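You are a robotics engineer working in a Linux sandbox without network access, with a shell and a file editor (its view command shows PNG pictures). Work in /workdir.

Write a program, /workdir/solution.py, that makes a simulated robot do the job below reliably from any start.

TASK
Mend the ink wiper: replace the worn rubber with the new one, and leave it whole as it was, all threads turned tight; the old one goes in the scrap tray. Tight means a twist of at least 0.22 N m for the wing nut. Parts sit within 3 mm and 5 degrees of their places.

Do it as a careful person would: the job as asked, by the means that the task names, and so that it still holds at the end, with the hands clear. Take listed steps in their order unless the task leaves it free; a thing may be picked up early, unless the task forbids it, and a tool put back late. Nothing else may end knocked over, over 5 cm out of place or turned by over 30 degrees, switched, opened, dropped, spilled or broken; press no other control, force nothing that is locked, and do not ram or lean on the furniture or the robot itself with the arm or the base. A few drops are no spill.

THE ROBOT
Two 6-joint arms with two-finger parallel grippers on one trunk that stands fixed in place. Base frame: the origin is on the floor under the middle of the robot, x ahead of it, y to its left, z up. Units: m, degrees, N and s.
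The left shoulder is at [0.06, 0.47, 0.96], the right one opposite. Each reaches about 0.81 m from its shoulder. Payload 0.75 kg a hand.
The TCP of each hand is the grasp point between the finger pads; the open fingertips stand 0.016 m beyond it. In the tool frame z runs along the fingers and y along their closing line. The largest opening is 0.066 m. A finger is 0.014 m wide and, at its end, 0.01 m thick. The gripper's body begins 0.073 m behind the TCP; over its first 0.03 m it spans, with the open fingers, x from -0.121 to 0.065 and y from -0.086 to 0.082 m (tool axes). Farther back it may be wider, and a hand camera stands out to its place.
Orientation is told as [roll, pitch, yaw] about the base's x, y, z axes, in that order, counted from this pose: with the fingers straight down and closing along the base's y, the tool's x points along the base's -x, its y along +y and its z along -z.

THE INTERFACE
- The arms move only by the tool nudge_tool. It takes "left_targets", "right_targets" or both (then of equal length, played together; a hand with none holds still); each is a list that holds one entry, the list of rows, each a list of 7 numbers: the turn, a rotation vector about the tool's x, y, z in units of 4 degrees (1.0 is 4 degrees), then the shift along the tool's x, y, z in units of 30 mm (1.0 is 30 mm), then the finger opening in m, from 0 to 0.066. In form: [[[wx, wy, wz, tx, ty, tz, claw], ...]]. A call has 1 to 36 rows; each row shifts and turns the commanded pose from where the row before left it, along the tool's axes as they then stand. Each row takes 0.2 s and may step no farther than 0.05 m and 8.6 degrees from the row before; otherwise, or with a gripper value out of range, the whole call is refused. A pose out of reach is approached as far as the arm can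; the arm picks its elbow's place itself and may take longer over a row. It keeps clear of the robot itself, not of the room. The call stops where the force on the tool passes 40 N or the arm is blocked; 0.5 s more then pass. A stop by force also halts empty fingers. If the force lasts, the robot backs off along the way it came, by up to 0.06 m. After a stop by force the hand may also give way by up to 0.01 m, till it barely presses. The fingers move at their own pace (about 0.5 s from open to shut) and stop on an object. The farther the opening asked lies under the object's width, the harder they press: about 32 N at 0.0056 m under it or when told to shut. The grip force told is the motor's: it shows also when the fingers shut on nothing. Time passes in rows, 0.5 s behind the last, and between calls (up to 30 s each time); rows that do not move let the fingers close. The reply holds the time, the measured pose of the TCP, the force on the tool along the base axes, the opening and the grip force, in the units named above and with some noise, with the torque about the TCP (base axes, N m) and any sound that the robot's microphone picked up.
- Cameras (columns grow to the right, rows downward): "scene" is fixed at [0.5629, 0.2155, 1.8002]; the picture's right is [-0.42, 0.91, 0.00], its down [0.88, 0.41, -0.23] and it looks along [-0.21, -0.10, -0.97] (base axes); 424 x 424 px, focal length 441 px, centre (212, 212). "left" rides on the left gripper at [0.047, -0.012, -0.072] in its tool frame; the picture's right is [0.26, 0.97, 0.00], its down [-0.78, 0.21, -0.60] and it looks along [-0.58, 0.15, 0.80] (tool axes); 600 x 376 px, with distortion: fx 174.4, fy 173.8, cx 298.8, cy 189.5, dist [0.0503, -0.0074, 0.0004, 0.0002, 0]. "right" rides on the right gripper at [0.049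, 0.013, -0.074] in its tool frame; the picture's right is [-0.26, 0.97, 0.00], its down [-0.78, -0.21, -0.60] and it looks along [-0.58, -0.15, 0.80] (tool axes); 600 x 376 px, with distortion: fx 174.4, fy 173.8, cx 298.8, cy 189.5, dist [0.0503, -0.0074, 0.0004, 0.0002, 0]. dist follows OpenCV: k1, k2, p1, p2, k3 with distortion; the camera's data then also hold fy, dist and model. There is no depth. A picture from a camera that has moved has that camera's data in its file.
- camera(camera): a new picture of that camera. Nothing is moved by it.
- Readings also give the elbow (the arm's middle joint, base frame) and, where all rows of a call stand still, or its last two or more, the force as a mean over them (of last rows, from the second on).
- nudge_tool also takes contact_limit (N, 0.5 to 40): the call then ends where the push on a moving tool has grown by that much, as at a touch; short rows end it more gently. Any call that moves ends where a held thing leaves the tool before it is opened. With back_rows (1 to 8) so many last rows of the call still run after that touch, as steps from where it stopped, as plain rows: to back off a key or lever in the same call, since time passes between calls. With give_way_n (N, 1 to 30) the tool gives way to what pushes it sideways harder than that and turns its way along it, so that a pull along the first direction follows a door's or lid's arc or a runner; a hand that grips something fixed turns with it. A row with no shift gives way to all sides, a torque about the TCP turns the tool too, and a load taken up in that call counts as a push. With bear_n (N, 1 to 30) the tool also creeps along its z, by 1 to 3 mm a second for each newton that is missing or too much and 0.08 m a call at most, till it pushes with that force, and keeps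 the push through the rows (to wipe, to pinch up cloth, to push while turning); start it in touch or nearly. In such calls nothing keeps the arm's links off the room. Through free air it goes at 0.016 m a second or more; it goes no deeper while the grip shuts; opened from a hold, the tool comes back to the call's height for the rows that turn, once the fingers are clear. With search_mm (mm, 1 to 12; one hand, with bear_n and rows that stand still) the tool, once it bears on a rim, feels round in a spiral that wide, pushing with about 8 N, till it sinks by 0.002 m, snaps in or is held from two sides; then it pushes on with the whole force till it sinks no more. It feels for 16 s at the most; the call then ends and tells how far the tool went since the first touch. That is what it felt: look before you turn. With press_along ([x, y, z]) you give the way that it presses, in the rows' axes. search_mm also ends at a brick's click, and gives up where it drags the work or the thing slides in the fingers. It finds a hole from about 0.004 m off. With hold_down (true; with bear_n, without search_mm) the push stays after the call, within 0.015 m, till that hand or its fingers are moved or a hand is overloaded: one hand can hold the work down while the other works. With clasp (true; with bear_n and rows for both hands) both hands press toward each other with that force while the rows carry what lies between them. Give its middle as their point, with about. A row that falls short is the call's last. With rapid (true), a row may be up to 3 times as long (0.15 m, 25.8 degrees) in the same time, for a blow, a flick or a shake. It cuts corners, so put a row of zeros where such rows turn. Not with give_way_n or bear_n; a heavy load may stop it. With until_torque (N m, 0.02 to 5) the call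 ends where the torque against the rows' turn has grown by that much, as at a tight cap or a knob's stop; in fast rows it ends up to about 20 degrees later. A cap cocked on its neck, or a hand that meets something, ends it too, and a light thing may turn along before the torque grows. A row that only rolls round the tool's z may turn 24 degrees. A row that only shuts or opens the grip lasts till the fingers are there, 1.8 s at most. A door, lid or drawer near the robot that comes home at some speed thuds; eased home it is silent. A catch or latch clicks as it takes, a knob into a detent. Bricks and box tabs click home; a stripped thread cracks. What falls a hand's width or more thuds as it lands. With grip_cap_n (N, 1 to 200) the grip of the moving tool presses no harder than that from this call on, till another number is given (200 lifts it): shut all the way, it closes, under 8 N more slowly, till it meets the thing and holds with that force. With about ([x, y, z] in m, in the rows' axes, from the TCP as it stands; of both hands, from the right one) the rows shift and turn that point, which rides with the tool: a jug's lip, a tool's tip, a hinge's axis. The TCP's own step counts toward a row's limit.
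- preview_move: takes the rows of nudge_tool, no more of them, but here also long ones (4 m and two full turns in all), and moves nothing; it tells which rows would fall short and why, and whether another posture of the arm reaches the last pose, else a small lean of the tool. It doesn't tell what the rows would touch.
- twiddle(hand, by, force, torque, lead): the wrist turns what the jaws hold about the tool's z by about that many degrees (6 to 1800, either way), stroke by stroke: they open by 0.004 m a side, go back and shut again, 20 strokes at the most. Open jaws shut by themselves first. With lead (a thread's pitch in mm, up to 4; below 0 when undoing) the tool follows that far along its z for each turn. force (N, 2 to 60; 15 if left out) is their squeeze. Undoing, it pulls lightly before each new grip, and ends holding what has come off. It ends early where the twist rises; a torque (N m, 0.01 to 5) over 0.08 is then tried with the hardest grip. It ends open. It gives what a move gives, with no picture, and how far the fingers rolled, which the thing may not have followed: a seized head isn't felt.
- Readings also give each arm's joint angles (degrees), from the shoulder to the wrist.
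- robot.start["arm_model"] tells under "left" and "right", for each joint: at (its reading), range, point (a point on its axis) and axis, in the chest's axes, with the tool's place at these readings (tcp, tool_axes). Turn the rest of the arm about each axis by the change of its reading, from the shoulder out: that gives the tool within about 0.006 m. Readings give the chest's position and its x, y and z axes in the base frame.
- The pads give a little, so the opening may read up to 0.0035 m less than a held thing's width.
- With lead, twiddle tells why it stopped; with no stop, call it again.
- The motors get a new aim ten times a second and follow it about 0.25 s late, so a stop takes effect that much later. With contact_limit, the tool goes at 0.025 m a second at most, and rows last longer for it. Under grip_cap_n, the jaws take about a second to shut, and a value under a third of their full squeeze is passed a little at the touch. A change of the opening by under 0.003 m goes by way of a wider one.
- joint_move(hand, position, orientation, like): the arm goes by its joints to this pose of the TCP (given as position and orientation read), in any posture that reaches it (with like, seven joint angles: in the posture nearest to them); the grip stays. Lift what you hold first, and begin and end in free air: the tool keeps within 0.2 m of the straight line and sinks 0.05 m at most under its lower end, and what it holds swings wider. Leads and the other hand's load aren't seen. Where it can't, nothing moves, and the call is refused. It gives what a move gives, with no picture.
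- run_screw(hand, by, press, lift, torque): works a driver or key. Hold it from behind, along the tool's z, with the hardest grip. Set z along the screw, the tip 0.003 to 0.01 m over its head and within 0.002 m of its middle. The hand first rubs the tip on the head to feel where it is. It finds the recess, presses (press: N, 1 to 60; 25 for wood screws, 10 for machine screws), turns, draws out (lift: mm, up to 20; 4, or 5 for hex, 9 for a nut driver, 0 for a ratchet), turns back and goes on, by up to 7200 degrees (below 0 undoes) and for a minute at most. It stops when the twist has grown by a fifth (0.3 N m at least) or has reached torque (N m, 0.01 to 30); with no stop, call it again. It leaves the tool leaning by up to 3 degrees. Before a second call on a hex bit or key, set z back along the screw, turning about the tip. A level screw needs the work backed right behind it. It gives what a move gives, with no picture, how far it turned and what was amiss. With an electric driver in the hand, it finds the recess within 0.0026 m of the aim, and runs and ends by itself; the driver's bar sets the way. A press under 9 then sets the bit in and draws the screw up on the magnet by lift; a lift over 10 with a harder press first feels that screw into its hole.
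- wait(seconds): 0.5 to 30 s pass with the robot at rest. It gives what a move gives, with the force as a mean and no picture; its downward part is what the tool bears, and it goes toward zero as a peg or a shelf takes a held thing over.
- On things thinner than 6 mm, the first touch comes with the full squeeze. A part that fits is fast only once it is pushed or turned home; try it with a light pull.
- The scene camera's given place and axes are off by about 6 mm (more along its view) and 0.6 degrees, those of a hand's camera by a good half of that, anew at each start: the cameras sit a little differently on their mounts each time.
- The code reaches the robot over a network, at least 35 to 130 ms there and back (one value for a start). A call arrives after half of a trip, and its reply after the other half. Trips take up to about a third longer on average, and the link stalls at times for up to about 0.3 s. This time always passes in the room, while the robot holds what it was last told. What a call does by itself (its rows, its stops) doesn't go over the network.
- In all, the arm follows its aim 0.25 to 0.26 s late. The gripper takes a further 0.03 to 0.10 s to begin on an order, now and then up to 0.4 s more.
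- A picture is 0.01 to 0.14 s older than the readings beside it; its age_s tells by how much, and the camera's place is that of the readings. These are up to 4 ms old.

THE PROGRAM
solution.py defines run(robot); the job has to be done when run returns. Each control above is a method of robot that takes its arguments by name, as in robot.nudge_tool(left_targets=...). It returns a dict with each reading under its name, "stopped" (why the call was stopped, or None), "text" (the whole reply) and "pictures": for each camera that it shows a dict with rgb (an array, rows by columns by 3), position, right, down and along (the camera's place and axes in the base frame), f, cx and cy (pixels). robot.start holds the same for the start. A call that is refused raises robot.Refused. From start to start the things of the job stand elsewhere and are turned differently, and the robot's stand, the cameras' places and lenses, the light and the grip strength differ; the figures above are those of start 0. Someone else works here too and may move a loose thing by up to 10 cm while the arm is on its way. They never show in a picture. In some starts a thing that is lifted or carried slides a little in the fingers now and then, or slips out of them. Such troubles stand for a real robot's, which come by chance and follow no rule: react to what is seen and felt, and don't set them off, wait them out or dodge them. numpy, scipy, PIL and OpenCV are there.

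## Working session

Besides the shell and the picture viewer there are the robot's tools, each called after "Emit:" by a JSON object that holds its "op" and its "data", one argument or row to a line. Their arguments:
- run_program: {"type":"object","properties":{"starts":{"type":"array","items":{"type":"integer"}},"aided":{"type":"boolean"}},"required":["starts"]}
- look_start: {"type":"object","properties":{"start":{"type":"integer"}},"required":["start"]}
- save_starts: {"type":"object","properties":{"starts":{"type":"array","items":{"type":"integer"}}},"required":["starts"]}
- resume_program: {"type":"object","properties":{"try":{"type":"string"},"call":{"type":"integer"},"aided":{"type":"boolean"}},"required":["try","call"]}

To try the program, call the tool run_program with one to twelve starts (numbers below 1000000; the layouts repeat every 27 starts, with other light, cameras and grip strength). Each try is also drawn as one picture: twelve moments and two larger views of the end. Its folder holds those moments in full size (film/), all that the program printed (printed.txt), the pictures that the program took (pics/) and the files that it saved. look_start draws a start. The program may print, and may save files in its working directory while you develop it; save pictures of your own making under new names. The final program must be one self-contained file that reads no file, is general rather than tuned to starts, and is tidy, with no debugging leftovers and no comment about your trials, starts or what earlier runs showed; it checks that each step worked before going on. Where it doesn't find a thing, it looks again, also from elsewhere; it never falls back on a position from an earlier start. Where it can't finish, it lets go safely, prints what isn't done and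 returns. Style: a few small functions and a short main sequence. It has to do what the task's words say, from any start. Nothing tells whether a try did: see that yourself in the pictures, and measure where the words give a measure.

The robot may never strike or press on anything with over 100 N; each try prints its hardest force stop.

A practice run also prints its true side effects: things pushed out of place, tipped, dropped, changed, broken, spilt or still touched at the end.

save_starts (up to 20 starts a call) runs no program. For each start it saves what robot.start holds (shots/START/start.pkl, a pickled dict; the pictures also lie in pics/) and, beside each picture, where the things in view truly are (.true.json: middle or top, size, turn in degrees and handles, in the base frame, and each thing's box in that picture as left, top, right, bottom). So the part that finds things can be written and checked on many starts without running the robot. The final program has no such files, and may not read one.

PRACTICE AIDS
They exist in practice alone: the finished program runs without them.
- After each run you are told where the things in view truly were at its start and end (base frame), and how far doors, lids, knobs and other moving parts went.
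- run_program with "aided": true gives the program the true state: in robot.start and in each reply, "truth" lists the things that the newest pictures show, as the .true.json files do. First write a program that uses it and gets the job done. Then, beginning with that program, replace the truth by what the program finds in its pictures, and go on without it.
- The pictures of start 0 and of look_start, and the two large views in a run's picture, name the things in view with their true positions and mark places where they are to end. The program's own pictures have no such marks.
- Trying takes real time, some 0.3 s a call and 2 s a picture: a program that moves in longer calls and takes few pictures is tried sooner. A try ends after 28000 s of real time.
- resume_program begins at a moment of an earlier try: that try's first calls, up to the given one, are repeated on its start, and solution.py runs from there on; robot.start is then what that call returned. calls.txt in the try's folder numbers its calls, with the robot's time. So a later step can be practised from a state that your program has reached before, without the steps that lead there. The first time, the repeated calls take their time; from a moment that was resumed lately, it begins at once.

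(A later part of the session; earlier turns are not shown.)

```bash
cd /workdir/dev; cat p4_bench.py p5_plan.py
```

```text
# ---------------------------------------------------------------- grips

Grip = namedtuple('Grip', 'pose width cost')  # the pose is the tool's, in the frame of what it holds
WINGS, AROUND = .0335, .046  # across a nut's wing tips, and the opening that passes round them
SLACK = .012  # how much wider than a thing the fingers open round it


def strip_grip(box, along, lean, flip, cant, rise):
    """A grip across a strip: so far toward the camera's side, leaning that way, and canted sideways."""
    (_, near, bottom), (_, far, _) = box[:2]
    height = .0015 + rise + .005 * abs(np.sin(np.radians(lean))) - (far - near) / 2 * abs(np.sin(np.radians(cant)))
    pose = shift(0, (near + far) / 2, bottom + height) @ turn('z', flip) @ shift(x=-along) @ turn('yx', (-lean, cant))
    cost = 20 * abs(along - .01) + abs(lean) / 25 + abs(cant) / 4 + 200 * rise
    return Grip(pose @ DOWN @ shift(-.003, 0, -TIP), far - near, cost)


def strip_grips(box, places=(.01, -.005, .025, -.02, .04, -.035, .055, -.05)):
    """The grips on a strip, the two plain ones first; each with its canted forms."""
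    return [[strip_grip(box, *basic, *form) for form in product((0, 7, -7, 14, -14), (0, .003))]
            for basic in product(places, (0, 10, 20, 28, -12), (0, 180))]


NUT_GRIPS = [[Grip(shift(z=.015) @ turn('z', flip) @ turn('y', -lean) @ shift(z=.007) @ DOWN, WINGS, lean / 25)]
             for lean in (0, 14, 28) for flip in (90, -90)]
HANDLE_GRIPS = sum(strip_grips(HANDLE[3]._replace(low=(-.09, .031, BED + .001)), (.01, -.005)), [])
CLAMPED_GRIPS = sum(strip_grips(placed(BAR, z=BED + THICK)[0], (.01, -.005)), [])


def hand_points(opening):
    """Points on the underside of the hand, in the tool frame."""
    rows = (((-2, 8), (0, 2), 16), ((-6, 10), (0, 6), 7), ((-12, 13), (0, 14), -11),
            ((0, 11), (22, 34, 46), -13), ((18, -20), (16, 46), -24))
    finger = [(x, y, z) for xs, ys, z in rows for x in xs for y in ys]
    return np.vstack([*both_fingers(finger, opening), list(product((-.121, .065), (-.086, .086), [-.073]))])


# ---------------------------------------------------------------- the bench: what lies where, and where there is room

MAP, MAP_HALF, MAP_GRAIN = shift(.5, 0, BENCH), (.32, .6), .002


def footprint(boxes, margin=0):
    """Points all over the ground that a body covers."""
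    low, high = np.min([b.low for b in boxes], 0) - margin, np.max([b.high for b in boxes], 0) + margin
    return np.array(list(product(*(np.linspace(a, b, int((b - a) / .01) + 2) for a, b in zip(low[:2], high[:2])), [0])))


def spread(poses, points):
    """The same points in each of many poses."""
    return points @ np.swapaxes(poses[..., :3, :3], -1, -2) + poses[..., None, :3, 3]


def cells(points):
    return np.round((points[..., :2] - MAP[:2, 3] + MAP_HALF) / MAP_GRAIN).astype(np.int32)


def under(image, points):
    """What a map holds under these points."""
    column, row = np.moveaxis(np.clip(cells(points), 0, np.subtract(image.shape[::-1], 1)), -1, 0)
    return image[row, column]


def relief(bodies, margin):
    """A map of the heights of these bodies, each widened by a margin."""
    image = np.full([int(2 * h / MAP_GRAIN + 1.5) for h in MAP_HALF[::-1]], BENCH)
    tops = [apply(pose, list(product((x0 - margin, x1 + margin), (y0 - margin, y1 + margin), [z1])))
            for boxes, pose in bodies for (x0, y0, _), (x1, y1, z1), *_ in boxes]
    for top in sorted(tops, key=lambda corners: corners[:, 2].max()):
        cv2.fillConvexPoly(image, cv2.convexHull(cells(top)), top[:, 2].max())
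    return image


class Part:
    """A thing on the bench; one with a seat belongs there on the handle."""

    def __init__(self, name, boxes, weight=0, seat=None, mounted=False):
        self.name, self.boxes, self.weight, self.seat, self.mounted = name, boxes, weight, seat, mounted
        self.grips = [] if seat is None else NUT_GRIPS if boxes is NUT else strip_grips(boxes[0])
        self.pose, self.tight = None, False


class Bench:
    """All that is known of the things on the bench."""

    def __init__(self):
        self.wiper = Part('wiper', HANDLE, 4)
        self.worn = Part('worn rubber', WORN, .8, shift(z=BED), True)
        self.new = Part('new rubber', NEW, .8, shift(z=BED))
        self.bar = Part('clamp bar', BAR, 1, shift(z=BED + THICK), True)
        self.nuts = [Part('wing nut', NUT, 0, shift(x, 0, SEATED), True) for x in (-STUD, STUD)]
        self.tray, self.board = Part('scrap tray', TRAY), Part('spares board', BOARD)
        self.parts = [self.wiper, self.tray, self.new, self.board, self.worn, self.bar, *self.nuts]
        self.clutter, self.edge = None, np.inf

    def shape(self, part, *but):
        """A thing's boxes; the wiper's are those of the handle with all that is on it."""
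        on_it = [p for p in self.parts if p.mounted and part is self.wiper and p not in but]
        return part.boxes + [box for p in on_it for box in placed(p.boxes, *p.seat[:3, 3])]

    def place(self, part):
        return self.wiper.pose @ part.seat if part.mounted else part.pose

    def bodies(self, *but):
        return [(self.shape(p, *but), p.pose) for p in self.parts if not (p.pose is None or p.mounted or p in but)]

    def seek(self, view, part, reach, swing, grain=.002, height=None):
        """Where a part shows best in a picture, near its last known pose if it has one; and how well."""
        plane = shift(.45, 0, BENCH + .012 * (part is self.new))
        if part.pose is not None:
            plane = flat(part.pose, height or part.pose[2, 3])
        if part.boxes is NUT:
            return fit_nut(view, plane, reach, min(swing, 90), self.bodies(part))[:2]
        pose, match = search(view, self.shape(part), plane, reach, swing, grain)
        return right_way_round(view, pose) if part.boxes is NEW else pose, match

    def update(self, view, parts):
        """Bring these things' poses up to date from a wide picture; return those that it does not show."""
        missing = []
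        for part in parts:
            faint = part is self.board or part.boxes is NUT
            still = 0 if part.pose is None else self.seek(view, part, .016, 4)[1]
            if still < (.25 if faint else .6):
                pose, match = self.seek(view, part, (.24, .5) if part.pose is None else .15, 180, .004)
                if match > max(still + .2, .15 if part is self.board else .35):
                    part.pose = pose
                    part.pose = self.seek(view, part, .008, 4)[0]
                else:
                    missing.append(part)
        return missing

    def locate(self, view, part, others):
        """A thing's exact pose in a near picture, sought first close to where it was and then farther round."""
        best, boxes = Fit(part.pose, 0, 0, None), self.shape(part)
        heights = [BENCH] if part.seat is None else [part.pose[2, 3], BENCH, BENCH + .008, BENCH + .018, BENCH + .027]
        for (reach, swing), height in product(((.025, 12), (.14, 180)), heights):
            if part.boxes is NUT:
                fit = fit_nut(view, flat(part.pose, height), reach, 90, others)
                fits = [fit] if np.abs(under(relief(others, 0), apply(fit.pose, RING * .008)) - height).min() < .003 else []
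            else:
                found = self.seek(view, part, reach, swing, reach / 70 + .0016, height)[0]
                tilts = (0, 16, -16) if part.seat is not None and best.share < .7 else (0,)
                fits = [fit_edges(view, boxes, guess, others) for guess in [part.pose] + [found @ turn('x', a) for a in tilts]]
            best = max([best, *fits], key=lambda fit: fit.share * fit.count)
            if best.share > (.45 if part.boxes is NUT else .7) and best.count > 40:
                return best.pose
        if best.share < (.35 if part.boxes is NUT else .5) or best.count < 40:
            raise Trouble(f'the {part.name} is not where it was')
        return best.pose

    def chart(self, view):
        """Mark what is neither bare bench nor a known thing, and how far forward the bench surely goes."""
        rgb, known = plan(view, MAP, MAP_HALF, MAP_GRAIN)
        level = rgb.mean(-1)
        tint = rgb / (level[..., None] + 30)
        odd = np.ptp(tint - np.median(tint[known], 0), axis=-1) > .2
        odd |= level < .6 * cv2.medianBlur(np.clip(level, 0, 255).astype(np.uint8), 41)
        self.clutter = ~known | ((cv2.blur(1. * odd, (5, 5)) > .35) & (relief(self.bodies(), .02) == BENCH))
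        self.edge = min(self.edge, *(apply(p.pose, footprint(p.boxes))[:, 0].min()
                                     for p in (self.wiper, self.tray, self.board) if p.pose is not None))

    def apart(self, part, margin):
        """Whether a part lies off the wiper by this margin."""
        ground = relief([(self.shape(self.wiper, part), self.wiper.pose)], margin)
        return not part.mounted and under(ground, apply(part.pose, footprint(part.boxes))).max() == BENCH

    def scrapped(self):
        """Whether the worn rubber lies within the tray's walls."""
        points = apply(inv(self.tray.pose) @ self.place(self.worn), footprint(WORN))
        return (np.abs(points) < (.117, .057, .02)).all()

    def rests(self, part, poses, margin):
        """Those of these poses at which a part lies level and clear on the bench or the board, set down there."""
        ground = relief(self.bodies(part), 0)
        ground[self.clutter | (relief(self.bodies(part, self.board), 0) > BENCH)] = np.nan
        base = spread(poses, footprint(part.boxes))[..., 0]
        poses = poses[(base.min(1) > self.edge - .01) & (base.mean(1) > self.edge + .025)]
        heights = under(ground, spread(poses, footprint(self.shape(part), margin)))
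        poses[:, 2, 3] = heights[:, 0]
        return poses[(np.ptp(heights, axis=1) == 0) & (heights[:, 0] < BENCH + .01)]

    def spots(self, part):
        """Free poses for a part all over the bench."""
        places = np.array([shift(x, y) for x in np.arange(self.edge, .68, .015) for y in np.arange(-.45, .55, .015)])
        middle = shift(*-footprint(part.boxes).mean(0))
        turns = range(0, 180, 45) if part.boxes is NUT else range(0, 360, 15)
        return np.vstack([self.rests(part, places @ turn('z', a) @ middle, .012) for a in turns])

    def hindrances(self, part, margin):
        """The heights that the hand must keep over while it holds a part, with this margin round the other things."""
        nuts = [(NUT, self.wiper.pose @ nut.seat) for nut in self.nuts if margin > .005 and part is not self.wiper]
        return relief(self.bodies(part) + nuts, margin) - .004

    def at_wiper(self, part):
        """The same for work on the wiper itself, whose shape is known closely."""
        wiper = relief([(self.shape(self.wiper, part), self.wiper.pose)], .001)
        return np.maximum(relief(self.bodies(part, self.wiper), .005) - .004, np.where(wiper > BENCH, wiper - .001, 0))
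# ---------------------------------------------------------------- choosing arms, grips and places

Leg = namedtuple('Leg', 'arm grip goal last')


def holds(arms, poses, grips, heights):
    """What each hold costs, by pose and by (arm, grip); infinite where the hand cannot be."""
    table = np.full((len(poses), len(arms), len(grips)), np.inf)
    for g, grip in enumerate(grips):
        tools = np.reshape(poses, (-1, 4, 4)) @ grip.pose
        efforts = np.transpose([arm.effort(tools) for arm in arms])
        rows = np.flatnonzero(np.isfinite(efforts).any(1))
        points = spread(tools[rows], hand_points(grip.width + SLACK))
        rows = rows[(points[..., 2] > under(heights, points)).all(1)]
        table[rows, :, g] = efforts[rows] + grip.cost / 2
    return table.reshape(len(poses), len(arms) * len(grips))


def takes(bench, arms, part):
    """For each arm with each grip, what taking a part costs, and the grip's best form; it is canted only toward level."""
    here, forms = bench.place(part), sum(part.grips, [])
    heights = bench.at_wiper(part) if part.mounted else bench.hindrances(part, .003)
    heights[heights < here[2, 3] - .001] = 0
    costs = holds(arms, [here], forms, heights).reshape(len(arms), -1)
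    costs[:, [abs((here @ form.pose)[2, 1]) > abs(here[2, 1]) + .02 for form in forms]] = np.inf
    costs = costs.reshape(len(arms) * len(part.grips), -1)
    return costs.min(1), [(arm, grips[k]) for (arm, grips), k in zip(product(arms, part.grips), costs.argmin(1))]


def tray_goals(tray):
    """Poses at which the worn rubber may be let go in the tray, the lowest and most central first."""
    places = sorted(product((0, .012, -.012), (0, .007, -.007), (0, 6, -6), (0, 180)), key=lambda p: np.count_nonzero(p[:3]))
    return [tray @ shift(x, y, z) @ turn('z', a + b) @ shift(*-footprint(WORN).mean(0))
            for z in (.008, .018, .028) for x, y, a, b in places]


def endings(bench, arms, part, grips):
    """Where a part is to end, and what it costs to bring it there with each arm and grip."""
    if part is bench.worn:
        goals = tray_goals(bench.tray.pose)
        return goals, holds(arms, goals, grips, bench.hindrances(part, .005)) + .02 * np.arange(len(goals))[:, None]
    goals = [bench.wiper.pose @ part.seat @ turn('z', a) for a in ((0, 90) if part.boxes is NUT else (0,))]
    costs = np.array([grip.cost for _ in arms for grip in grips])
    if part.boxes is NUT:
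        costs[costs > .3] = np.inf
    return goals, holds(arms, goals, grips, bench.at_wiper(part)) + costs


def next_leg(bench, arms, part, park=False):
    """The first leg of a part's cheapest way to its end, by free spots where the grip or the hand must change.

    With park, that leg ends on a spot out of the way. If a hand holds the part, it begins in that grip.
    """
    grips, spots = [forms[0] for forms in part.grips], bench.spots(part)
    holder = next((arm for arm in arms if arm.held is part), None)
    if holder:
        grips.append(present_grip(holder))
        options = list(product(arms, grips))
        first = [0 if arm is holder and grip is grips[-1] else np.inf for arm, grip in options]
    else:
        first, options = takes(bench, arms, part)
    goals, ends = endings(bench, arms, part, grips)
    between = np.minimum(*(holds(arms, spots, grips, bench.hindrances(part, m)) + c for m, c in ((.02, 0), (.008, 1.5))))
    detour = 2 + 2 * np.linalg.norm(spots[:, :3, 3] - bench.wiper.pose[:3, 3], axis=1) + 40 * (spots[:, 2, 3] - BENCH)
    to_go = ends.min(0)
    for _ in range(3):
        onward = (between + to_go).min(1, initial=np.inf) + detour
        to_go = np.minimum(to_go, (between + onward[:, None]).min(0, initial=np.inf))
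    onward = (between + to_go).min(1, initial=np.inf) + detour
    if park:
        ends, onward = ends + np.inf, np.minimum(onward, 15 + detour) + 6 * np.maximum(.22 - np.abs(spots[:, 1, 3]), 0)
    total = np.vstack([ends, between + onward[:, None]]) + first
    if not np.isfinite(total.min()):
        raise Trouble(f'there is no way to move the {part.name}')
    place, option = np.unravel_index(total.argmin(), total.shape)
    return Leg(*options[option], [*goals, *spots][place], place < len(goals))


def present_grip(arm):
    """The grip that an arm has on its part; the fingertips are taken to lie no lower than planned."""
    pose = inv(arm.hold)
    like = min((forms[0] for forms in arm.held.grips), key=lambda grip: gap(grip.pose, pose) + angle(grip.pose, pose) / 900)
    pose[2, 3] = max(pose[2, 3], like.pose[2, 3])
    return like._replace(pose=pose)


def nut_effort(arm, nuts):
    """An arm's effort in turning nuts at these poses."""
    tools = nuts.copy()
    tools[..., :3, :3] = (turn('z', -45 * np.sign(arm.shoulder[1])) @ DOWN)[:3, :3]
    return arm.effort(tools)


def station_cost(bench, arms, parts, wipers):
    """How hard it is to work on these parts, the first above all, at these poses of the wiper.

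    Any arm may take a nut or the bar; a rubber is best taken by the arm on the side of where it goes or comes from.
    """
    costs = []
    for part in parts:
        side = {bench.worn: bench.tray, bench.new: bench.new}.get(part)
        hands = [min(arms, key=lambda arm: np.linalg.norm(arm.shoulder - side.pose[:3, 3]))] if side else arms
        if part.boxes is NUT:
            ways = [2 * nut_effort(arm, wipers @ part.seat) for arm in hands]
        else:
            ways = [arm.effort(wipers @ (part.seat @ grip.pose)) + grip.cost
                    for arm in hands for grip, *_ in part.grips if abs(grip.pose[0, 3]) < .02]
        costs.append(np.min(ways, 0))
    return costs[0] + np.minimum(costs[1:], 7).sum(0)


def wiper_leg(bench, arms, cost):
    """The short move of the wiper that is best by this cost of its pose, or None if it lies well enough."""
    wiper, steps, now = bench.wiper, np.arange(-.12, .121, .01), cost(bench.wiper.pose[None])[0]
    if now < 2.5:
        return None
    goals = np.array([shift(x, y) @ wiper.pose @ turn('z', a) for x, y, a in product(steps, steps, range(-56, 57, 8))])
    goals = bench.rests(wiper, goals, .006)
    goals = goals[goals[:, 2, 3] == BENCH]
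    grips = HANDLE_GRIPS + (CLAMPED_GRIPS if all(nut.mounted for nut in bench.nuts) else [])
    first = holds(arms, [wiper.pose], grips, bench.at_wiper(wiper))
    grips = [grips[g] for g in np.argsort(first.reshape(len(arms), -1), axis=1)[:, :12].ravel()]
    total = holds(arms, [wiper.pose], grips, bench.at_wiper(wiper))
    total = total + holds(arms, goals, grips, bench.hindrances(wiper, .005))
    loose = [(part.boxes, part.pose) for part in (bench.new, bench.bar, *bench.nuts) if not part.mounted]
    crowded = under(relief(loose, .03), spread(goals, footprint(bench.shape(wiper)))).max(1) > BENCH
    way = [10 * gap(goal, wiper.pose) + angle(goal, wiper.pose) / 90 for goal in goals]
    total = total / 2 + (cost(goals) + way + 3 * crowded)[:, None]
    if total.min(initial=np.inf) + 2 >= now:
        return None
    place, option = np.unravel_index(total.argmin(), total.shape)
    return Leg(*list(product(arms, grips))[option], goals[place], True)
```

```bash
cd /workdir/dev; cat p6_job.py p7_nuts.py
```

```text
# ---------------------------------------------------------------- looking at things and moving them


class Hands:
    """The two arms at the bench."""

    def __init__(self, robot):
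        self.robot, self.bench = robot, Bench()
        self.arms = [Arm(robot, side) for side in ('left', 'right')]

    @property
    def holder(self):
        return next((arm for arm in self.arms if arm.held), None)

    def retire(self, *but):
        """Take the empty hands out of the way."""
        for arm in self.arms:
            if not arm.held and (arm.adrift or arm not in but):
                if arm.pose[2, 3] < CRUISE + .02:
                    arm.go(arm.toward(arm.pose, CRUISE + .04), pace=.02)
                if gap(arm.pose, arm.aside) > .05:
                    arm.go(arm.aside, pace=.04)
                if arm.adrift:
                    arm.stow()

    def survey(self, *sought):
        """Look over the whole bench; what is sought and does not show there is looked for with the hands' cameras."""
        bench = self.bench
        self.retire()
        view = View(self.robot.camera(camera='scene')['pictures']['scene'])
        missing = bench.update(view, [part for part in bench.parts if not part.mounted and not self.holds(part)])
        missing = [part for part in missing if part in sought]
        for across, arm in product((.15, .38), self.arms):
            if missing and not self.holder:
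                self.retire(arm)
                arm.go(arm.rolled(shift(.32, across * np.sign(arm.shoulder[1]), BENCH + .2) @ DOWN, 0), OPEN)
                missing = bench.update(arm.look(), missing)
        for part in missing:
            if part.pose is None:
                raise Trouble(f'the {part.name} was not found')
        bench.chart(view)

    def holds(self, part):
        return any(arm.held is part for arm in self.arms)

    def overlook(self, arm, part):
        """Bring a hand to where its camera has a good view of a thing."""
        self.retire(arm)
        place = self.bench.place(part)
        pose = arm.rolled(shift(*place[:3, 3]) @ DOWN, 0) @ shift(x=.02)
        arm.travel(arm.toward(pose, BENCH + .11), OPEN)

    def use(self, arm):
        """Clear the way for an arm; before its first work, true up its camera and its readings at the wiper."""
        self.retire(arm)
        if not arm.anchored:
            self.overlook(arm, self.bench.wiper)
            arm.calibrate()
            known = self.bench.wiper.pose
            seen = self.bench.locate(arm.look(), self.bench.wiper, self.bench.bodies(self.bench.wiper))
            arm.anchor(seen, known if gap(seen, known) < .035 and angle(seen, known) < 12 else flat(seen, BENCH))
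            arm.anchored = True

    def others(self, arm, part):
        """What may hide a part from a hand's camera."""
        held = [(self.bench.shape(arm.held), arm.pose @ arm.hold)] if arm.held and arm.held is not part else []
        return self.bench.bodies(part, arm.held) + held

    def inspect(self, arm, part, view=None):
        """Find a thing, or the wiper if it is on it, with a hand's camera; the wiper also tells what is level."""
        view, wiper = view or arm.look(), self.bench.wiper
        part = wiper if part.mounted else part
        part.pose = seen = self.bench.locate(view, part, self.others(arm, part))
        if part is wiper and angle(seen, flat(seen, BENCH)) < 6:
            wiper.pose = flat(seen, BENCH)
            arm.anchor(seen, wiper.pose)
            view.pose = arm.pose @ arm.mount
        return view

    def regard(self, arm, view):
        """See how the held part lies in the fingers."""
        part, guess, others = arm.held, arm.pose @ arm.hold, self.others(arm, arm.held)
        if part.boxes is NUT:
            fit = fit_nut(view, guess, .004, 20, others)
        else:
            fits = (fit_edges(view, self.bench.shape(part), guess @ shift(x), others, (.006, .002, .003, .04, .1, .02))
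                    for x in (0, .008, -.008))
            fit = max(fits, key=lambda f: f.share * f.count)
        if fit.share > .45:
            arm.hold = inv(arm.pose) @ fit.pose
        elif part.boxes is not NUT or arm.width < WINGS - .005:
            raise Trouble(f'the {part.name} does not sit in the fingers as it should')

    def close_on(self, arm, part, width):
        """Shut the fingers on a part and check by their opening that they have it."""
        hold = inv(arm.pose) @ self.bench.place(part)
        arm.grip(0)
        if not width - .0045 < arm.width < width + .003:
            raise Trouble(f'the fingers did not close on the {part.name}')
        arm.held, arm.hold = part, hold

    def let_go(self, arm):
        """Open the fingers from what they hold, and rise from it."""
        part = arm.held
        part.pose = arm.pose @ arm.hold
        arm.grip(min(arm.width + SLACK + .002, OPEN))
        arm.creep(shift(z=.016) @ arm.pose, .004)
        arm.go(arm.toward(arm.pose, arm.pose[2, 3] + .045), pace=.02)

    def take(self, arm, part, grip):
        """Pick a part up in this grip; give up if it turns out to lie elsewhere than was planned for."""
        self.use(arm)
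        planned = self.bench.place(part)
        for height in (.06, .022):
            target = self.bench.place(part) @ grip.pose
            arm.travel(arm.toward(target, target[2, 3] + height), min(grip.width + SLACK, OPEN))
            self.inspect(arm, part)
            if gap(planned, self.bench.place(part)) > .012 or angle(planned, self.bench.place(part)) > 12:
                return
        target = self.bench.place(part) @ grip.pose
        arm.centre(target)
        if part.boxes is NUT:
            target = self.feel_ground(arm, part, grip)
        elif arm.creep(target) and arm.pose[2, 3] > target[2, 3] + .004:
            raise Trouble(f'the fingers met something over the {part.name}')
        arm.centre(target)
        self.close_on(arm, part, grip.width)
        self.lift(arm, STUD_TOP - part.seat[2, 3] + .006 if part.mounted else .01)

    def feel_ground(self, arm, nut, grip):
        """Touch what a loose nut stands on, so that a last look from there tells exactly where to grip."""
        ground = nut.pose[2, 3]
        if arm.creep(shift(z=-.014) @ nut.pose @ grip.pose):
            tip = apply(arm.pose, (0, 0, TIP))[2]
            if abs(ground - tip) > .008:
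                raise Trouble('the fingers met something beside the wing nut')
            arm.offset[2] += ground - tip
        arm.creep(shift(z=.004) @ arm.pose)
        nut.pose = fit_nut(arm.look(), nut.pose, .005, 20, self.bench.bodies(nut)).pose
        return nut.pose @ grip.pose

    def lift(self, arm, height):
        """Draw the held part straight up, then look at how it lies in the fingers."""
        part = arm.held
        was_mounted, part.mounted, part.pose = part.mounted, False, self.bench.place(part)
        arm.creep(shift(z=height) @ arm.pose)
        view = self.inspect(arm, self.bench.wiper) if was_mounted else arm.look()
        self.regard(arm, view)

    def lay(self, arm, goal):
        """Set the held part down at a pose, by touch."""
        part, target = arm.held, goal @ inv(arm.hold)
        arm.travel(arm.toward(target, target[2, 3] + .012))
        if arm.creep(shift(z=-.012) @ arm.aim(goal)) and (arm.pose @ arm.hold)[2, 3] > goal[2, 3] + .012:
            raise Trouble(f'the {part.name} met something on its way down')
        self.let_go(arm)
        part.pose = flat(part.pose, goal[2, 3])
        self.inspect(arm, part)

    def scrap(self, arm):
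        """Lay the worn rubber in the tray, after a look at that, and see that it lies inside."""
        bench, part = self.bench, arm.held
        arm.travel(arm.toward(next_leg(bench, self.arms, part).goal @ inv(arm.hold), CRUISE + .02))
        self.regard(arm, self.inspect(arm, bench.tray))
        bench.tray.pose = flat(bench.tray.pose, BENCH)
        leg = next_leg(bench, self.arms, part)
        target = leg.goal @ inv(arm.hold)
        if leg.last:
            arm.travel(arm.toward(target, max(target[2, 3] + .03, BENCH + .06)))
            arm.creep(arm.aim(leg.goal), .004)
            self.let_go(arm)
            part.pose = flat(part.pose, BENCH + .004)
            self.inspect(arm, part)

    def line_up(self, arm, goal, heights):
        """Come down over a pose on the wiper in steps, with a look at the wiper and the held part at each."""
        for height in heights:
            target = shift(z=height) @ self.bench.wiper.pose @ goal @ inv(arm.hold)
            if height > .015:
                arm.travel(arm.toward(target, target[2, 3]))
            else:
                arm.creep(arm.aim(shift(z=height) @ self.bench.wiper.pose @ goal), .004)
            self.regard(arm, self.inspect(arm, self.bench.wiper))
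        arm.centre(arm.aim(self.bench.wiper.pose @ goal))

    def seat(self, arm):
        """Slip the held strip over the studs and down to its seat."""
        part, wiper = arm.held, self.bench.wiper
        above = shift(z=STUD_TOP)
        self.line_up(arm, above, (.045, .02, .008))
        for x, y in ((0, 0), (0, 0), (1, 0), (-1, 0), (0, 1), (0, -1), (2, 0), (-2, 0)):
            self.line_up(arm, shift(x / 1000, y / 1000) @ above, (.003,))
            arm.creep(arm.aim(wiper.pose @ shift(x / 1000, y / 1000, -.003) @ part.seat), .002)
            if (arm.pose @ arm.hold)[2, 3] < BENCH + part.seat[2, 3] + .004:
                self.let_go(arm)
                return self.check_seat(arm, part)
        raise Trouble(f'the {part.name} does not go over the studs')

    def check_seat(self, arm, part):
        """See whether a loose strip near the wiper lies on its seat."""
        bench = self.bench
        view = self.inspect(arm, part)
        part.mounted = near(part.pose, bench.wiper.pose @ part.seat, .012, 8)
        if part.mounted:
            seen = inv(arm.pose) @ part.pose
            self.inspect(arm, bench.wiper, view)
            part.pose = arm.pose @ seen
            part.mounted = near(part.pose, bench.place(part), .003, 5)

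    def examine(self, part):
        """Look closely at a part with the nearer hand."""
        arm = min(self.arms, key=lambda a: np.linalg.norm(a.shoulder - self.bench.place(part)[:3, 3]))
        self.use(arm)
        self.overlook(arm, part)
        if part.mounted or part.seat is None or part.boxes is NUT:
            self.inspect(arm, part)
        else:
            self.check_seat(arm, part)

    def shift_wiper(self, cost):
        """Carry the wiper to where this cost of its pose is low, if it does not lie well enough."""
        wiper = self.bench.wiper
        for _ in range(4):
            if not wiper_leg(self.bench, self.arms, cost):
                return
            self.examine(wiper)
            if leg := wiper_leg(self.bench, self.arms, cost):
                self.take(leg.arm, wiper, leg.grip)
            if self.holds(wiper):
                way = np.array([blend(wiper.pose, leg.goal, k / 8) for k in range(1, 8)])
                if len(self.bench.rests(wiper, way, 0)) == len(way):
                    leg.arm.go(shift(z=.012) @ leg.goal @ inv(leg.arm.hold), pace=.012)
                self.lay(leg.arm, leg.goal)


def near(A, B, distance, degrees):
    return gap(A, B) < distance and angle(A, B) < degrees
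# ---------------------------------------------------------------- the wing nuts


class Threads(Hands):
    """The hands' work on the wing nuts."""

    def size_up(self, arm, nut, doubt):
        """See how a nut on its stud points and how high it stands; within the doubt, the counted height holds."""
        view, bench = self.inspect(arm, nut), self.bench
        fit = fit_nut(view, bench.place(nut), 0, 90, bench.bodies(nut), free=(2, 5))
        if fit.share < .3:
            nut.pose, nut.mounted = flat(fit.pose, BENCH), False
            raise Trouble('a wing nut is not on its stud')
        seat = inv(bench.wiper.pose) @ fit.pose
        height = np.clip(nut.seat[2, 3], seat[2, 3] - doubt, seat[2, 3] + doubt)
        nut.seat = flat(seat, max(height, SEATED))

    def over_nut(self, arm, nut, sense, across=0):
        """The tool's pose on a nut's wings that leaves the most roll in this sense; +1 undoes."""
        poses = [self.bench.place(nut) @ turn('z', across) @ grip.pose for grip, in NUT_GRIPS[:2]]
        return min((p for p in poses if abs(arm.roll_for(p)) < ROLL - 3), key=lambda p: sense * arm.roll_for(p))

    def approach(self, nut, sense, across=0):
        """Bring the open fingers of the better arm to just over a nut on its stud."""
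        self.examine(nut)
        arm = min(self.arms, key=lambda a: nut_effort(a, self.bench.place(nut)))
        if np.isinf(nut_effort(arm, self.bench.place(nut))):
            raise Trouble('a wing nut is out of reach')
        self.use(arm)
        target = arm.rolled(self.over_nut(arm, nut, sense), 0)
        for height in (.045, .024):
            arm.travel(arm.toward(target, target[2, 3] + height), AROUND, target[2, 3] + height)
            self.size_up(arm, nut, .002)
            target = self.over_nut(arm, nut, sense, across)
        arm.centre(target)
        return arm

    def stroke(self, arm, nut, sense, press, look, **options):
        """Grip a nut by its wing tips and give it up to half a turn; tell whether the torque limit ended that."""
        arm.face(self.over_nut(arm, nut, sense), AROUND)
        if look:
            self.size_up(arm, nut, .001)
        target = self.over_nut(arm, nut, sense)
        if abs(target[2, 3] - arm.pose[2, 3]) > .002 and arm.creep(target):
            raise Trouble('the fingers met something over a wing nut')
        arm.centre(target, .0008)
        self.close_on(arm, nut, WINGS)
        return self.wind(arm, nut, np.clip(arm.roll + 180 * sense, -160, 160), press, **options)

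    def wind(self, arm, nut, end, press, **options):
        """Roll the held nut on its thread, pressing the wiper down, and keep count of its height."""
        start = arm.roll
        if press:
            arm.press(press)
        stopped = arm.spin(end, 0, **options)
        nut.seat = shift(z=PITCH * (arm.roll - start) / 360) @ nut.seat @ turn('z', arm.roll - start)
        arm.hold = inv(arm.pose) @ self.bench.place(nut)
        return stopped

    def comes_off(self, arm, nut):
        """Try whether the held nut lifts off its stud; if the wiper comes along, set it down again."""
        start = arm.pose
        arm.creep(shift(z=.008) @ start)
        nut.mounted = False
        self.inspect(arm, self.bench.wiper)
        nut.pose = arm.pose @ arm.hold
        nut.mounted = (inv(self.bench.wiper.pose) @ nut.pose)[2, 3] < FREE + .004
        if nut.mounted:
            arm.creep(shift(z=-.008) @ arm.pose)
            nut.seat = flat(nut.seat, FREE - .001)
        return not nut.mounted

    def unscrew(self, nut):
        """Turn a nut till it comes off in the fingers."""
        arm = self.approach(nut, 1)
        for count in range(30):
            height = nut.seat[2, 3]
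            self.stroke(arm, nut, 1, 10 * (height < SEATED + .0004), count % 3 == 1 or height > FREE - .0012)
            if (nut.seat[2, 3] > FREE + .0003 or count > 15) and self.comes_off(arm, nut):
                return self.lift(arm, .006)
            arm.grip(AROUND)
        raise Trouble('a wing nut does not come off')

    def start_nut(self, arm):
        """Set the held nut on its stud and give it a first long turn."""
        nut, wiper = arm.held, self.bench.wiper
        stud = shift(nut.seat[0, 3], 0, FREE)
        stud = inv(wiper.pose) @ arm.rolled(wiper.pose @ stud @ inv(arm.hold), 150) @ arm.hold
        stud = shift(nut.seat[0, 3], 0, FREE) @ turn('z', heading(stud))
        self.line_up(arm, stud, (.04, .012))
        for _ in range(4):
            self.line_up(arm, stud, (.004,))
            arm.creep(arm.aim(wiper.pose @ stud @ shift(z=-.005)), .002)
            self.regard(arm, self.inspect(arm, wiper))
            if np.abs(arm.miss(arm.aim(wiper.pose @ stud))[:2]).max() < .001:
                break
        nut.seat, nut.mounted = stud, True
        self.wind(arm, nut, -160, 4, pace=12)
        self.let_go(arm)

    def run_down(self, nut):
        """Turn a nut down its stud till it meets the bar."""
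        arm = self.approach(nut, -1)
        for count in range(24):
            late = nut.seat[2, 3] < SEATED + .0017
            stopped = self.stroke(arm, nut, -1, 9 if nut.seat[2, 3] < FREE - .002 else 4, count % 2 == 0,
                                  pace=7 if late else 22, until_torque=.12)
            arm.grip(AROUND)
            if stopped and nut.seat[2, 3] < SEATED + .002:
                return arm.creep(shift(z=.016) @ arm.pose, .004)
            if count > 5 and nut.seat[2, 3] > FREE - .0016:
                break
        raise Trouble('a wing nut does not run down its thread')

    def tighten(self, nut):
        """Grip a nut across its wings, lean on its hub, and turn till the wrist's give shows ample torque."""
        nut.seat = flat(nut.seat, SEATED)
        arm = self.approach(nut, -1, 90)
        target = self.over_nut(arm, nut, -1, 90)
        arm.grip(.01)
        arm.creep(target, .002)
        self.close_on(arm, nut, .005)
        arm.press(17)
        for _ in range(30):
            arm.send([arm.command - np.radians([0, 0, 0, 0, 0, 2])])
            if arm.roll - np.degrees(arm.command[5]) > 2.4:
                break
        else:
            raise Trouble('a wing nut does not get tight')
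        arm.spin(np.degrees(arm.command[5]) - 8, 0, pace=3)
        self.let_go(arm)
        nut.tight = True
```

```bash
cd /workdir/dev; cat p8_main.py z_log.py z_stop.py show.py sub.py dbg.py; ls ../runs ../runs/022_start0 | head -80
```

```text
# ---------------------------------------------------------------- the repair


class Job(Threads):
    """The steps of the repair; each may be begun again after a mishap."""

    def bring(self, part, done, park=False):
        """Move a part toward its end, or with park out of the way, leg by leg till it is seen to be done."""
        for _ in range(8):
            if not self.holds(part):
                self.examine(part)
                if done():
                    return
                leg = next_leg(self.bench, self.arms, part, park)
                self.take(leg.arm, part, leg.grip)
            if self.holds(part):
                leg = next_leg(self.bench, self.arms, part, park)
                if not leg.last:
                    self.lay(leg.arm, leg.goal)
                else:
                    (self.scrap if part is self.bench.worn else self.start_nut if part.boxes is NUT else self.seat)(leg.arm)
                if not self.holds(part) and done():
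                    return
        raise Trouble(f'the {part.name} does not get to its place')

    def put_by(self, part):
        if part.boxes is NUT and part.mounted:
            self.unscrew(part)
        self.bring(part, lambda: self.bench.apart(part, .02 if part is self.bench.new else .004), park=True)

    def throw_out(self, part):
        self.bring(part, self.bench.scrapped)

    def fit(self, part):
        self.bring(part, lambda: part.mounted)

    def fasten(self, nut):
        if nut.mounted and nut.seat[2, 3] > SEATED + .002:
            self.unscrew(nut)
        if not nut.mounted:
            self.fit(nut)
        self.run_down(nut)
        self.tighten(nut)

    def free_hands(self):
        """After a mishap, open the fingers unless they still carry something, and raise them."""
        for arm in self.arms:
            if arm.held and not arm.held.mounted:
                arm.held.pose = flat(arm.pose @ arm.hold, BENCH)
            if not arm.held or arm.held.mounted or arm.width < .015:
                arm.grip(arm.opening or min(max(arm.width + SLACK, .02), OPEN))
            if arm.pose[2, 3] < CRUISE - .01:
                arm.creep(shift(z=.024) @ arm.pose, .004)
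                arm.go(arm.toward(arm.pose, max(CRUISE, arm.pose[2, 3])), pace=.015)

    def set_down(self):
        """Lay down what a hand still carries."""
        if arm := self.holder:
            part = arm.held
            self.lay(arm, part.pose if part.seat is None else next_leg(self.bench, self.arms, part, True).goal)

    def persist(self, step, part, cost=None):
        """Do a step on a part after a fresh look and with the wiper at hand; after a mishap, begin it again."""
        for attempt in range(6):
            try:
                if attempt:
                    self.free_hands()
                    self.set_down()
                self.survey(self.bench.wiper, part)
                if cost:
                    self.shift_wiper(cost)
                return step(part)
            except (Trouble, self.robot.Refused) as trouble:
                print('Beginning again:', trouble)
        raise Trouble(f'the work on the {part.name} keeps failing')

    def withdraw(self):
        """Let go of everything and take the hands away."""
        for action in (self.free_hands, self.set_down, self.free_hands, self.retire):
            try:
                action()
            except (Trouble, self.robot.Refused) as trouble:
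                print('While withdrawing:', trouble)


def run(robot):
    job = Job(robot)
    bench, arms = job.bench, job.arms
    steps = [*((job.put_by, nut) for nut in bench.nuts), (job.put_by, bench.bar), (job.throw_out, bench.worn),
             (job.fit, bench.new), (job.fit, bench.bar), *((job.fasten, nut) for nut in bench.nuts)]
    try:
        job.survey(bench.wiper, bench.tray, bench.new)
        home = bench.wiper.pose
        if not bench.apart(bench.new, .02):
            job.persist(job.put_by, bench.new)
        while steps:
            parts = list(dict.fromkeys(part for _, part in steps))
            job.persist(*steps[0], lambda poses: station_cost(bench, arms, parts, poses))
            steps.pop(0)
        job.persist(job.examine, bench.wiper, lambda poses: np.array([200 * gap(p, home) + angle(p, home) / 4 for p in poses]))
        print('The wiper is mended.')
    except (Trouble, robot.Refused) as trouble:
        print(f'Stopped: {trouble}. Not done:', ', '.join(f'{step.__name__} {part.name}' for step, part in steps))
    job.withdraw()
# ---- development logging (not part of the final program)
import pickle, functools, time as _time, traceback
np.set_printoptions(suppress=True,linewidth=220,precision=1)
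LOG=open('log.txt','w'); DEPTH=[0]; J=[None]; SHOTS=[]; SENDS=[]; CALLS=[0]; TRUTH={}; LAST=[None]; CLOCK=[0]
def six(T): return np.r_[T[:3,3]*1000,np.degrees(rotvec(T))].round(1)
def log(*a): LOG.write(f'{CLOCK[0]:4.0f} c{CALLS[0]:<4d}'+' '*DEPTH[0]+' '.join(map(str,a))+'\n'); LOG.flush()
def nm(x): return x.side if isinstance(x,Arm) else x.name+('' if x.boxes is not NUT else str(int(x.seat[0,3]>0))) if isinstance(x,Part) else f'g{x.cost:.1f}' if isinstance(x,Grip) else str(x) if isinstance(x,(int,float,bool)) else getattr(x,'__name__','')
def tpose(t):
    dy={'wiper handle':None,'worn rubber':.0115,'new rubber':.0115}.get(t['name'],0)
    return shift(*t['centre'])@turn('z',t['yaw'])@shift(y=dy or 0)
def trs(*names): return ' '.join(f"{t['name'].split()[0]}{(np.array(t['centre'])*1000).round(1)}y{t.get('yaw')}t{t.get('tilt')}" for n in names for t in TRUTH.get(n,[]))
class Spy:
    def __init__(s,r): s.r=r; s.start=SAVED['start'] if RESUME else r.start; s.Refused=r.Refused
    def __getattr__(s,k):
        f=getattr(s.r,k)
        def g(**kw):
            CALLS[0]+=1; rep=f(**kw); LAST[0]=rep; CLOCK[0]=rep.get('t',CLOCK[0])
            if rep.get('truth'):
                for n in {t['name'] for t in rep['truth']}: TRUTH[n]=[t for t in rep['truth'] if t['name']==n]
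            if rep.get('stopped'): log('STOP',rep['stopped'][:110])
            for l in rep.get('text','').split('\n'):
                if 'sound' in l or 'heard' in l: log('SOUND',l[:100])
            return rep
        return g
def traced(cls,name,after=None,before=True):
    f=getattr(cls,name)
    @functools.wraps(f)
    def g(self,*a,**k):
        if before: log(name,*[nm(x) for x in a]); DEPTH[0]+=1
        try: r=f(self,*a,**k)
        except Trouble as e:
            if not getattr(e,'told',0): log('TROUBLE',e); e.told=1
            raise
        finally: DEPTH[0]-=before
        if after: log(name,'->',after(self,r,*a))
        return r
    setattr(cls,name,g)
for n in 'survey take lay scrap seat examine unscrew start_nut run_down tighten approach free_hands'.split(): traced(Job,n)
_persist=Job.persist
def persist(self,step,part,cost=None):
    J[0]=self; STEP[0]+=1
    if RESUME and STEP[0]<SAVED['step']: return
    if RESUME and STEP[0]==SAVED['step']:
        for p,d in zip(self.bench.parts,SAVED['parts']): p.__dict__.update(d)
        for a,d in zip(self.arms,SAVED['arms']): a.__dict__.update(d)
        self.bench.edge=SAVED['edge']; CALLS[0]=SAVED['call']
    pickle.dump(dict(step=STEP[0],call=CALLS[0],edge=self.bench.edge,first=FIRST,start={k:v for k,v in self.robot.start.items() if k!='truth'},parts=[{k:getattr(p,k) for k in('pose','seat','mounted','tight')} for p in self.bench.parts],arms=[{k:getattr(a,k) for k in('skew','offset','mount','adrift','anchored','calibrated','command','opening','q','read','width')} for a in self.arms]),open(f'state{CALLS[0]}.pkl','wb'))
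    log('=====',step.__name__,nm(part)); return _persist(self,step,part,cost)
Job.persist=persist
STEP=[0]; FIRST=[]; SAVED=pickle.load(open(RESUME,'rb')) if RESUME else None
_survey=Job.survey
def survey(self,*s):
    if RESUME and not STEP[0]:
        for p,q in zip(self.bench.parts,SAVED['first']): p.pose=q
    else: _survey(self,*s)
    if not FIRST: FIRST.extend(p.pose for p in self.bench.parts)
Job.survey=survey
def plain(x): return [plain(y) for y in x] if isinstance(x,(list,tuple)) else {k:plain(v) for k,v in x.items()} if isinstance(x,dict) else x
FIT=[None]
_fe,_fn=fit_edges,fit_nut
def fit_edges(*a,**k): f=_fe(*a,**k); FIT.append(f); return f
def fit_nut(*a,**k): f=_fn(*a,**k); FIT.append(f); return f
def best():
    fs=[f for f in FIT if f]; FIT.clear()
    if not fs: return ''
    f=max(fs,key=lambda f:f.share*f.count); return f's{f.share:.2f} n{f.count:.0f} k{len(fs)}'+('' if f.doubt is None else f' d{(f.doubt[:3]*1000).round(2).tolist()}')
_locate=Bench.locate
def locate(self,view,part,others):
    FIT.clear(); SHOTS[-1]['fits'].append(('locate',part.name,self.shape(part),part.pose,others,view.pose))
    try: p=_locate(self,view,part,others)
    except Trouble: log('locate failed',nm(part),best()); raise
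    SHOTS[-1]['found'].append((self.shape(part),p,view.pose)); log('locate',nm(part),six(inv(part.pose)@p),best(),*([six(p)[[0,1,2,5]],trs(part.name)] if part is not self.wiper else [])); return p
Bench.locate=locate
_regard=Job.regard
def regard(self,arm,view):
    FIT.clear(); h=arm.hold; SHOTS[-1]['fits'].append(('regard',arm.held.name,self.bench.shape(arm.held),arm.pose@h,self.others(arm,arm.held),view.pose))
    try: _regard(self,arm,view)
    finally:
        SHOTS[-1]['found'].append((self.bench.shape(arm.held),arm.pose@arm.hold,view.pose))
        log('regard',six(inv(h)@arm.hold),best(),'rel',six(inv(self.bench.wiper.pose)@arm.pose@arm.hold),'true',rel(arm.held))
Job.regard=regard
def rel(part):
    if 'wiper handle' not in TRUTH or part.name not in TRUTH: return ''
    w=TRUTH['wiper handle'][0]; W=shift(*w['centre'][:2],BENCH)@turn('z',w['yaw'])@shift(y=-.02375)
    return ' '.join(f"{six(inv(W)@tpose(t))[[0,1,2,5]]}t{t['tilt']}" for t in TRUTH[part.name])
traced(Job,'size_up',lambda s,r,arm,nut,d: f'{six(nut.seat)[[2,5]]} fit z {(FIT[-1].pose[2,3]-BENCH)*1000:.1f} s{FIT[-1].share:.2f} true {rel(nut)}',False)
traced(Job,'wind',lambda s,r,arm,nut,*a: f'{r} roll {arm.roll:.0f} z {nut.seat[2,3]*1000:.1f} w{arm.width*1000:.1f} T{arm.reply[arm.side+"_torque"][2]} F{arm.reply[arm.side+"_wrist_force"]}',False)
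traced(Job,'close_on',lambda s,r,arm,*a: f'w{arm.width*1000:.1f}',False) if 0 else None
traced(Job,'comes_off',lambda s,r,arm,nut: f'{r} {six(inv(s.bench.wiper.pose)@nut.pose)} true {rel(nut)}',False)
traced(Job,'check_seat',lambda s,r,arm,p: f'{p.mounted} {six(inv(s.bench.wiper.pose)@p.pose)} true {rel(p)}',False)
traced(Job,'let_go',lambda s,r,arm: '',False)
_let=Job.let_go
def let_go(self,arm):
    log('release lead',round(arm.roll-np.degrees(arm.command[5]),2),'T',arm.reply[arm.side+'_torque'][2],'F',arm.reply[arm.side+'_wrist_force'],'w',arm.width); _let.__wrapped__(self,arm)
Job.let_go=let_go
_close=Job.close_on
def close_on(self,arm,part,width):
    try: _close(self,arm,part,width)
    finally:
        if not (part.boxes is NUT and part.mounted and width>.01 and arm.held): log('closed',f'w{arm.width*1000:.1f}',six(inv(self.bench.place(part))@arm.pose)[:3])
Job.close_on=close_on
_creep=Arm.creep
def creep(self,target,pace=.003):
    z=self.pose[2,3]; r=_creep(self,target,pace); log('creep',f'{(z-BENCH)*1000:.1f}>{(self.pose[2,3]-BENCH)*1000:.1f} of {(target[2,3]-BENCH)*1000:.1f}','TOUCH' if r else '',(self.miss(target)*(1000,1000,57)).round(1),f'tilt{angle(flat(self.pose,0)@turn("x",180),flat(self.pose,0)@inv(flat(self.pose,0))@self.pose)-angle(flat(target,0)@turn("x",180),target):.1f}'); return r
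Arm.creep=creep
_look=Arm.look
def look(self):
    v=_look(self); SHOTS.append(dict(call=CALLS[0],side=self.side,tool=self.pose,mount=self.mount,width=self.width,fits=[],found=[],truth=LAST[0].get('truth'))); return v
Arm.look=look
traced(Arm,'calibrate',lambda s,r: f'{s.calibrated}',False)
_wl=wiper_leg
def wiper_leg(bench,arms,cost):
    r=_wl(bench,arms,cost)
    if r: log('wiper_leg',nm(r.arm),nm(r.grip),six(inv(bench.wiper.pose)@r.goal))
    return r
_nl=next_leg
def next_leg(bench,arms,part,park=False):
    r=_nl(bench,arms,part,park); log('leg',nm(r.arm),nm(r.grip),six(r.goal)[[0,1,2,5]],r.last); return r
_upd=Bench.update
def update(self,view,parts):
    old=[p.pose for p in parts]; m=_upd(self,view,parts)
    for p,o in zip(parts,old):
        if p.pose is not o: log('update',nm(p),six(p.pose)[[0,1,2,5]],trs(p.name))
    if m: log('missing',*map(nm,m))
    return m
Bench.update=update
_send=Arm.send
def send(self,commands,opening=None,**o):
    r=_send(self,commands,opening,**o); import sys
    SENDS.append(dict(call=CALLS[0],t=CLOCK[0],by=sys._getframe(1).f_code.co_name,side=self.side,command=self.command,q=self.q,J=self.forward(self.q)[1],F=self.reply[self.side+'_wrist_force'],T=self.reply[self.side+'_torque'],load=self.load,sag=self.sag(self.q),z=self.pose[2,3],held=self.held.name if self.held else ''))
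    if DETAIL and self.pose[2,3]<BENCH+.065 and J[0]:
        import sys; w=TRUTH['wiper handle'][0]
        log('  .',sys._getframe(1).f_code.co_name,((self.pose[:3,3]-(0,0,BENCH))*1000).round(1),'lean',(self.pose[:2,2]*57.3).round(1),f'r{self.roll:.0f} w{self.width*1000:.0f} lead',np.degrees(self.command-self.q).round(2).tolist(),'F',self.reply[self.side+'_wrist_force'],'W',(np.array(w['centre'])*1000).round(1),w['yaw'],w['tilt'])
    return r
Arm.send=send
_run=run
def run(robot):
    t=_time.time()
    try: _run(Spy(robot))
    except KeyboardInterrupt: pass
    except Exception: log(traceback.format_exc()[-900:]); print('crashed')
    log('END real',round(_time.time()-t)); pickle.dump(plain(SHOTS),open('shots.pkl','wb')); pickle.dump(SENDS,open('sends.pkl','wb'))
_p2=Job.persist
def persist(self,step,part,cost=None):
    if STEP[0]>=(SAVED['step'] if RESUME else 1)+STOP_AFTER-1: raise KeyboardInterrupt
    return _p2(self,step,part,cost)
Job.persist=persist
STOP_AFTER=20
exec(open('/workdir/dev/dbg.py').read())
run=sys.argv[1]; S=pickle.load(open(f'/workdir/runs/{run}/shots.pkl','rb')); ims=[]
pics=sorted(glob.glob(f'/workdir/runs/{run}/pics/*_*.png'))
def B(bs): return [Box(*b) for b in bs]
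def getview(s):
    own=[p for p in pics if p.endswith(s['side']+'.png') and not p.split('/')[-1].startswith('000')]
    v=load(own[[x['call'] for x in S if x['side']==s['side']].index(s['call'])]); v.pose=s['tool']@s['mount']; mask_fingers(v,s['tool'],s['width']); return v
if __name__=='__main__' and len(sys.argv)>2:
  for c in map(int,sys.argv[2:]):
    s=[x for x in S if x['call']==c][0]; v=getview(s); im=cv2.resize(np.clip(v.rgb[:,:,::-1],0,255).astype(np.uint8),None,fx=2,fy=2,interpolation=cv2.INTER_CUBIC)
    for k,(kind,name,boxes,guess,others,vp) in enumerate(s['fits']):
        v.pose=vp; pose=s['found'][k][1] if k<len(s['found']) else guess; boxes=B(boxes); others=[(B(b),p) for b,p in others]
        if name=='wing nut':
            o=nut_outline(v,pose,np.zeros(2),im.shape[:2],2); cv2.drawContours(im,cv2.findContours(o,1,1)[0],-1,(0,255,0),1); continue
        P,n,ch,al=expected_edges(v,boxes,pose,others)
        P=P[:,:3]
        if not len(P): continue
        uv=v.pixels(apply(pose,P)); off,met=snap(v,uv,n,ch,2)
        for q,m,o in zip(uv,met,off): cv2.circle(im,tuple(np.round(((q+.5)*2-.5)*16).astype(int)),20,(255,0,0) if m and abs(o)<1 else (0,0,255) if m else (255,0,255),-1,cv2.LINE_AA,4)
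    im=im[100:,200:1000].copy(); cv2.putText(im,str(c),(5,25),0,.8,(0,255,255),2); ims.append(im)
  sheet(ims,2 if len(ims)>1 else 1)
def sub(f,*pairs):
    s=open(f).read()
    for a,b in pairs:
        assert s.count(a)>=1,(f,a)
        s=s.replace(a,b)
    open(f,'w').write(s)
def between(f,a,b,new):
    s=open(f).read(); i=s.index(a); j=s.index(b,i) if b else len(s)
    open(f,'w').write(s[:i]+new+s[j:])
import pickle,sys,glob,json
for f in ('p1_base.py','p2_vision.py','p2b_fingers.py','p2c_nut.py','p3_arm.py','p4_bench.py','p5_plan.py'): exec(open('/workdir/dev/'+f).read())
np.set_printoptions(suppress=True,linewidth=200,precision=2)
def toolpose(rep,h): return shift(*rep[h+'_position'])@turn('xyz',rep[h+'_orientation'])@DOWN
def overlay(view,bodies,sc=3,im=None,crop=True,pad=25):
    if im is None: im=cv2.resize(np.clip(view.rgb[:,:,::-1],0,255).astype(np.uint8),None,fx=sc,fy=sc,interpolation=cv2.INTER_CUBIC)
    al=[]
    for k,(boxes,pose) in enumerate(bodies):
        P,n,ch,alone=expected_edges(view,boxes,pose,[b for j,b in enumerate(bodies) if j!=k])
        P=P[:,:3]
        if not len(P): continue
        uv=view.pixels(apply(pose,P)); off,met=snap(view,uv,n,ch,2); al.append(uv)
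        for q,m,o in zip(uv,met,off):
            cv2.circle(im,tuple(np.round(((q+.5)*sc-.5)*16).astype(int)),20,(255,0,0) if m and abs(o)<1 else (0,0,255) if m else (255,0,255),-1,cv2.LINE_AA,4)
    if crop and al:
        al=np.vstack(al); lo=np.maximum(al.min(0)-pad,0)*sc; hi=(al.max(0)+pad)*sc
        im=im[int(lo[1]):int(hi[1]),int(lo[0]):int(hi[0])]
    return im
def sheet(ims,cols,out='/workdir/dev/a.png',size=None):
    if size: ims=[cv2.resize(i,None,fx=min(size/i.shape[0],size/i.shape[1]),fy=min(size/i.shape[0],size/i.shape[1]),interpolation=cv2.INTER_AREA) for i in ims]
    H=max(i.shape[0] for i in ims);W=max(i.shape[1] for i in ims)
    ims=[cv2.copyMakeBorder(i,0,H-i.shape[0],0,W-i.shape[1],0) for i in ims]
    while len(ims)%cols: ims.append(ims[0]*0)
    cv2.imwrite(out,np.vstack([np.hstack(ims[i:i+cols]) for i in range(0,len(ims),cols)]))
def six(T): return np.r_[T[:3,3]*1000,np.degrees(rotvec(T))]
def load(path):
    d=json.load(open(path[:-4]+'.json')); d['rgb']=cv2.imread(path)[:,:,::-1]; return View(d)
../runs:
003_start0
004_start0
005_start0
006_start10
007_start1
007_start14
007_start16
007_start3
007_start4
008_start0
008_start1
008_start3
009_start14
010_start3
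011_start3
012_start3
013_start1
013_start10
013_start14
013_start3
014_start1
014_start14
014_start3
015_start1
015_start12
015_start14
015_start20
015_start24
015_start8
016_start0
016_start3
017_start0
017_start3
018_start0
018_start3
019_start0
019_start21
019_start8
020_start0
020_start12
020_start21
020_start8
021_start12
021_start8
022_start0
022_start21
022_start8

../runs/022_start0:
calls.txt
film
film.png
log.txt
pics
printed.txt
sends.pkl
shots.pkl
solution.py
state212.pkl
state408.pkl
state469.pkl
state5.pkl
state522.pkl
state601.pkl
state673.pkl
```

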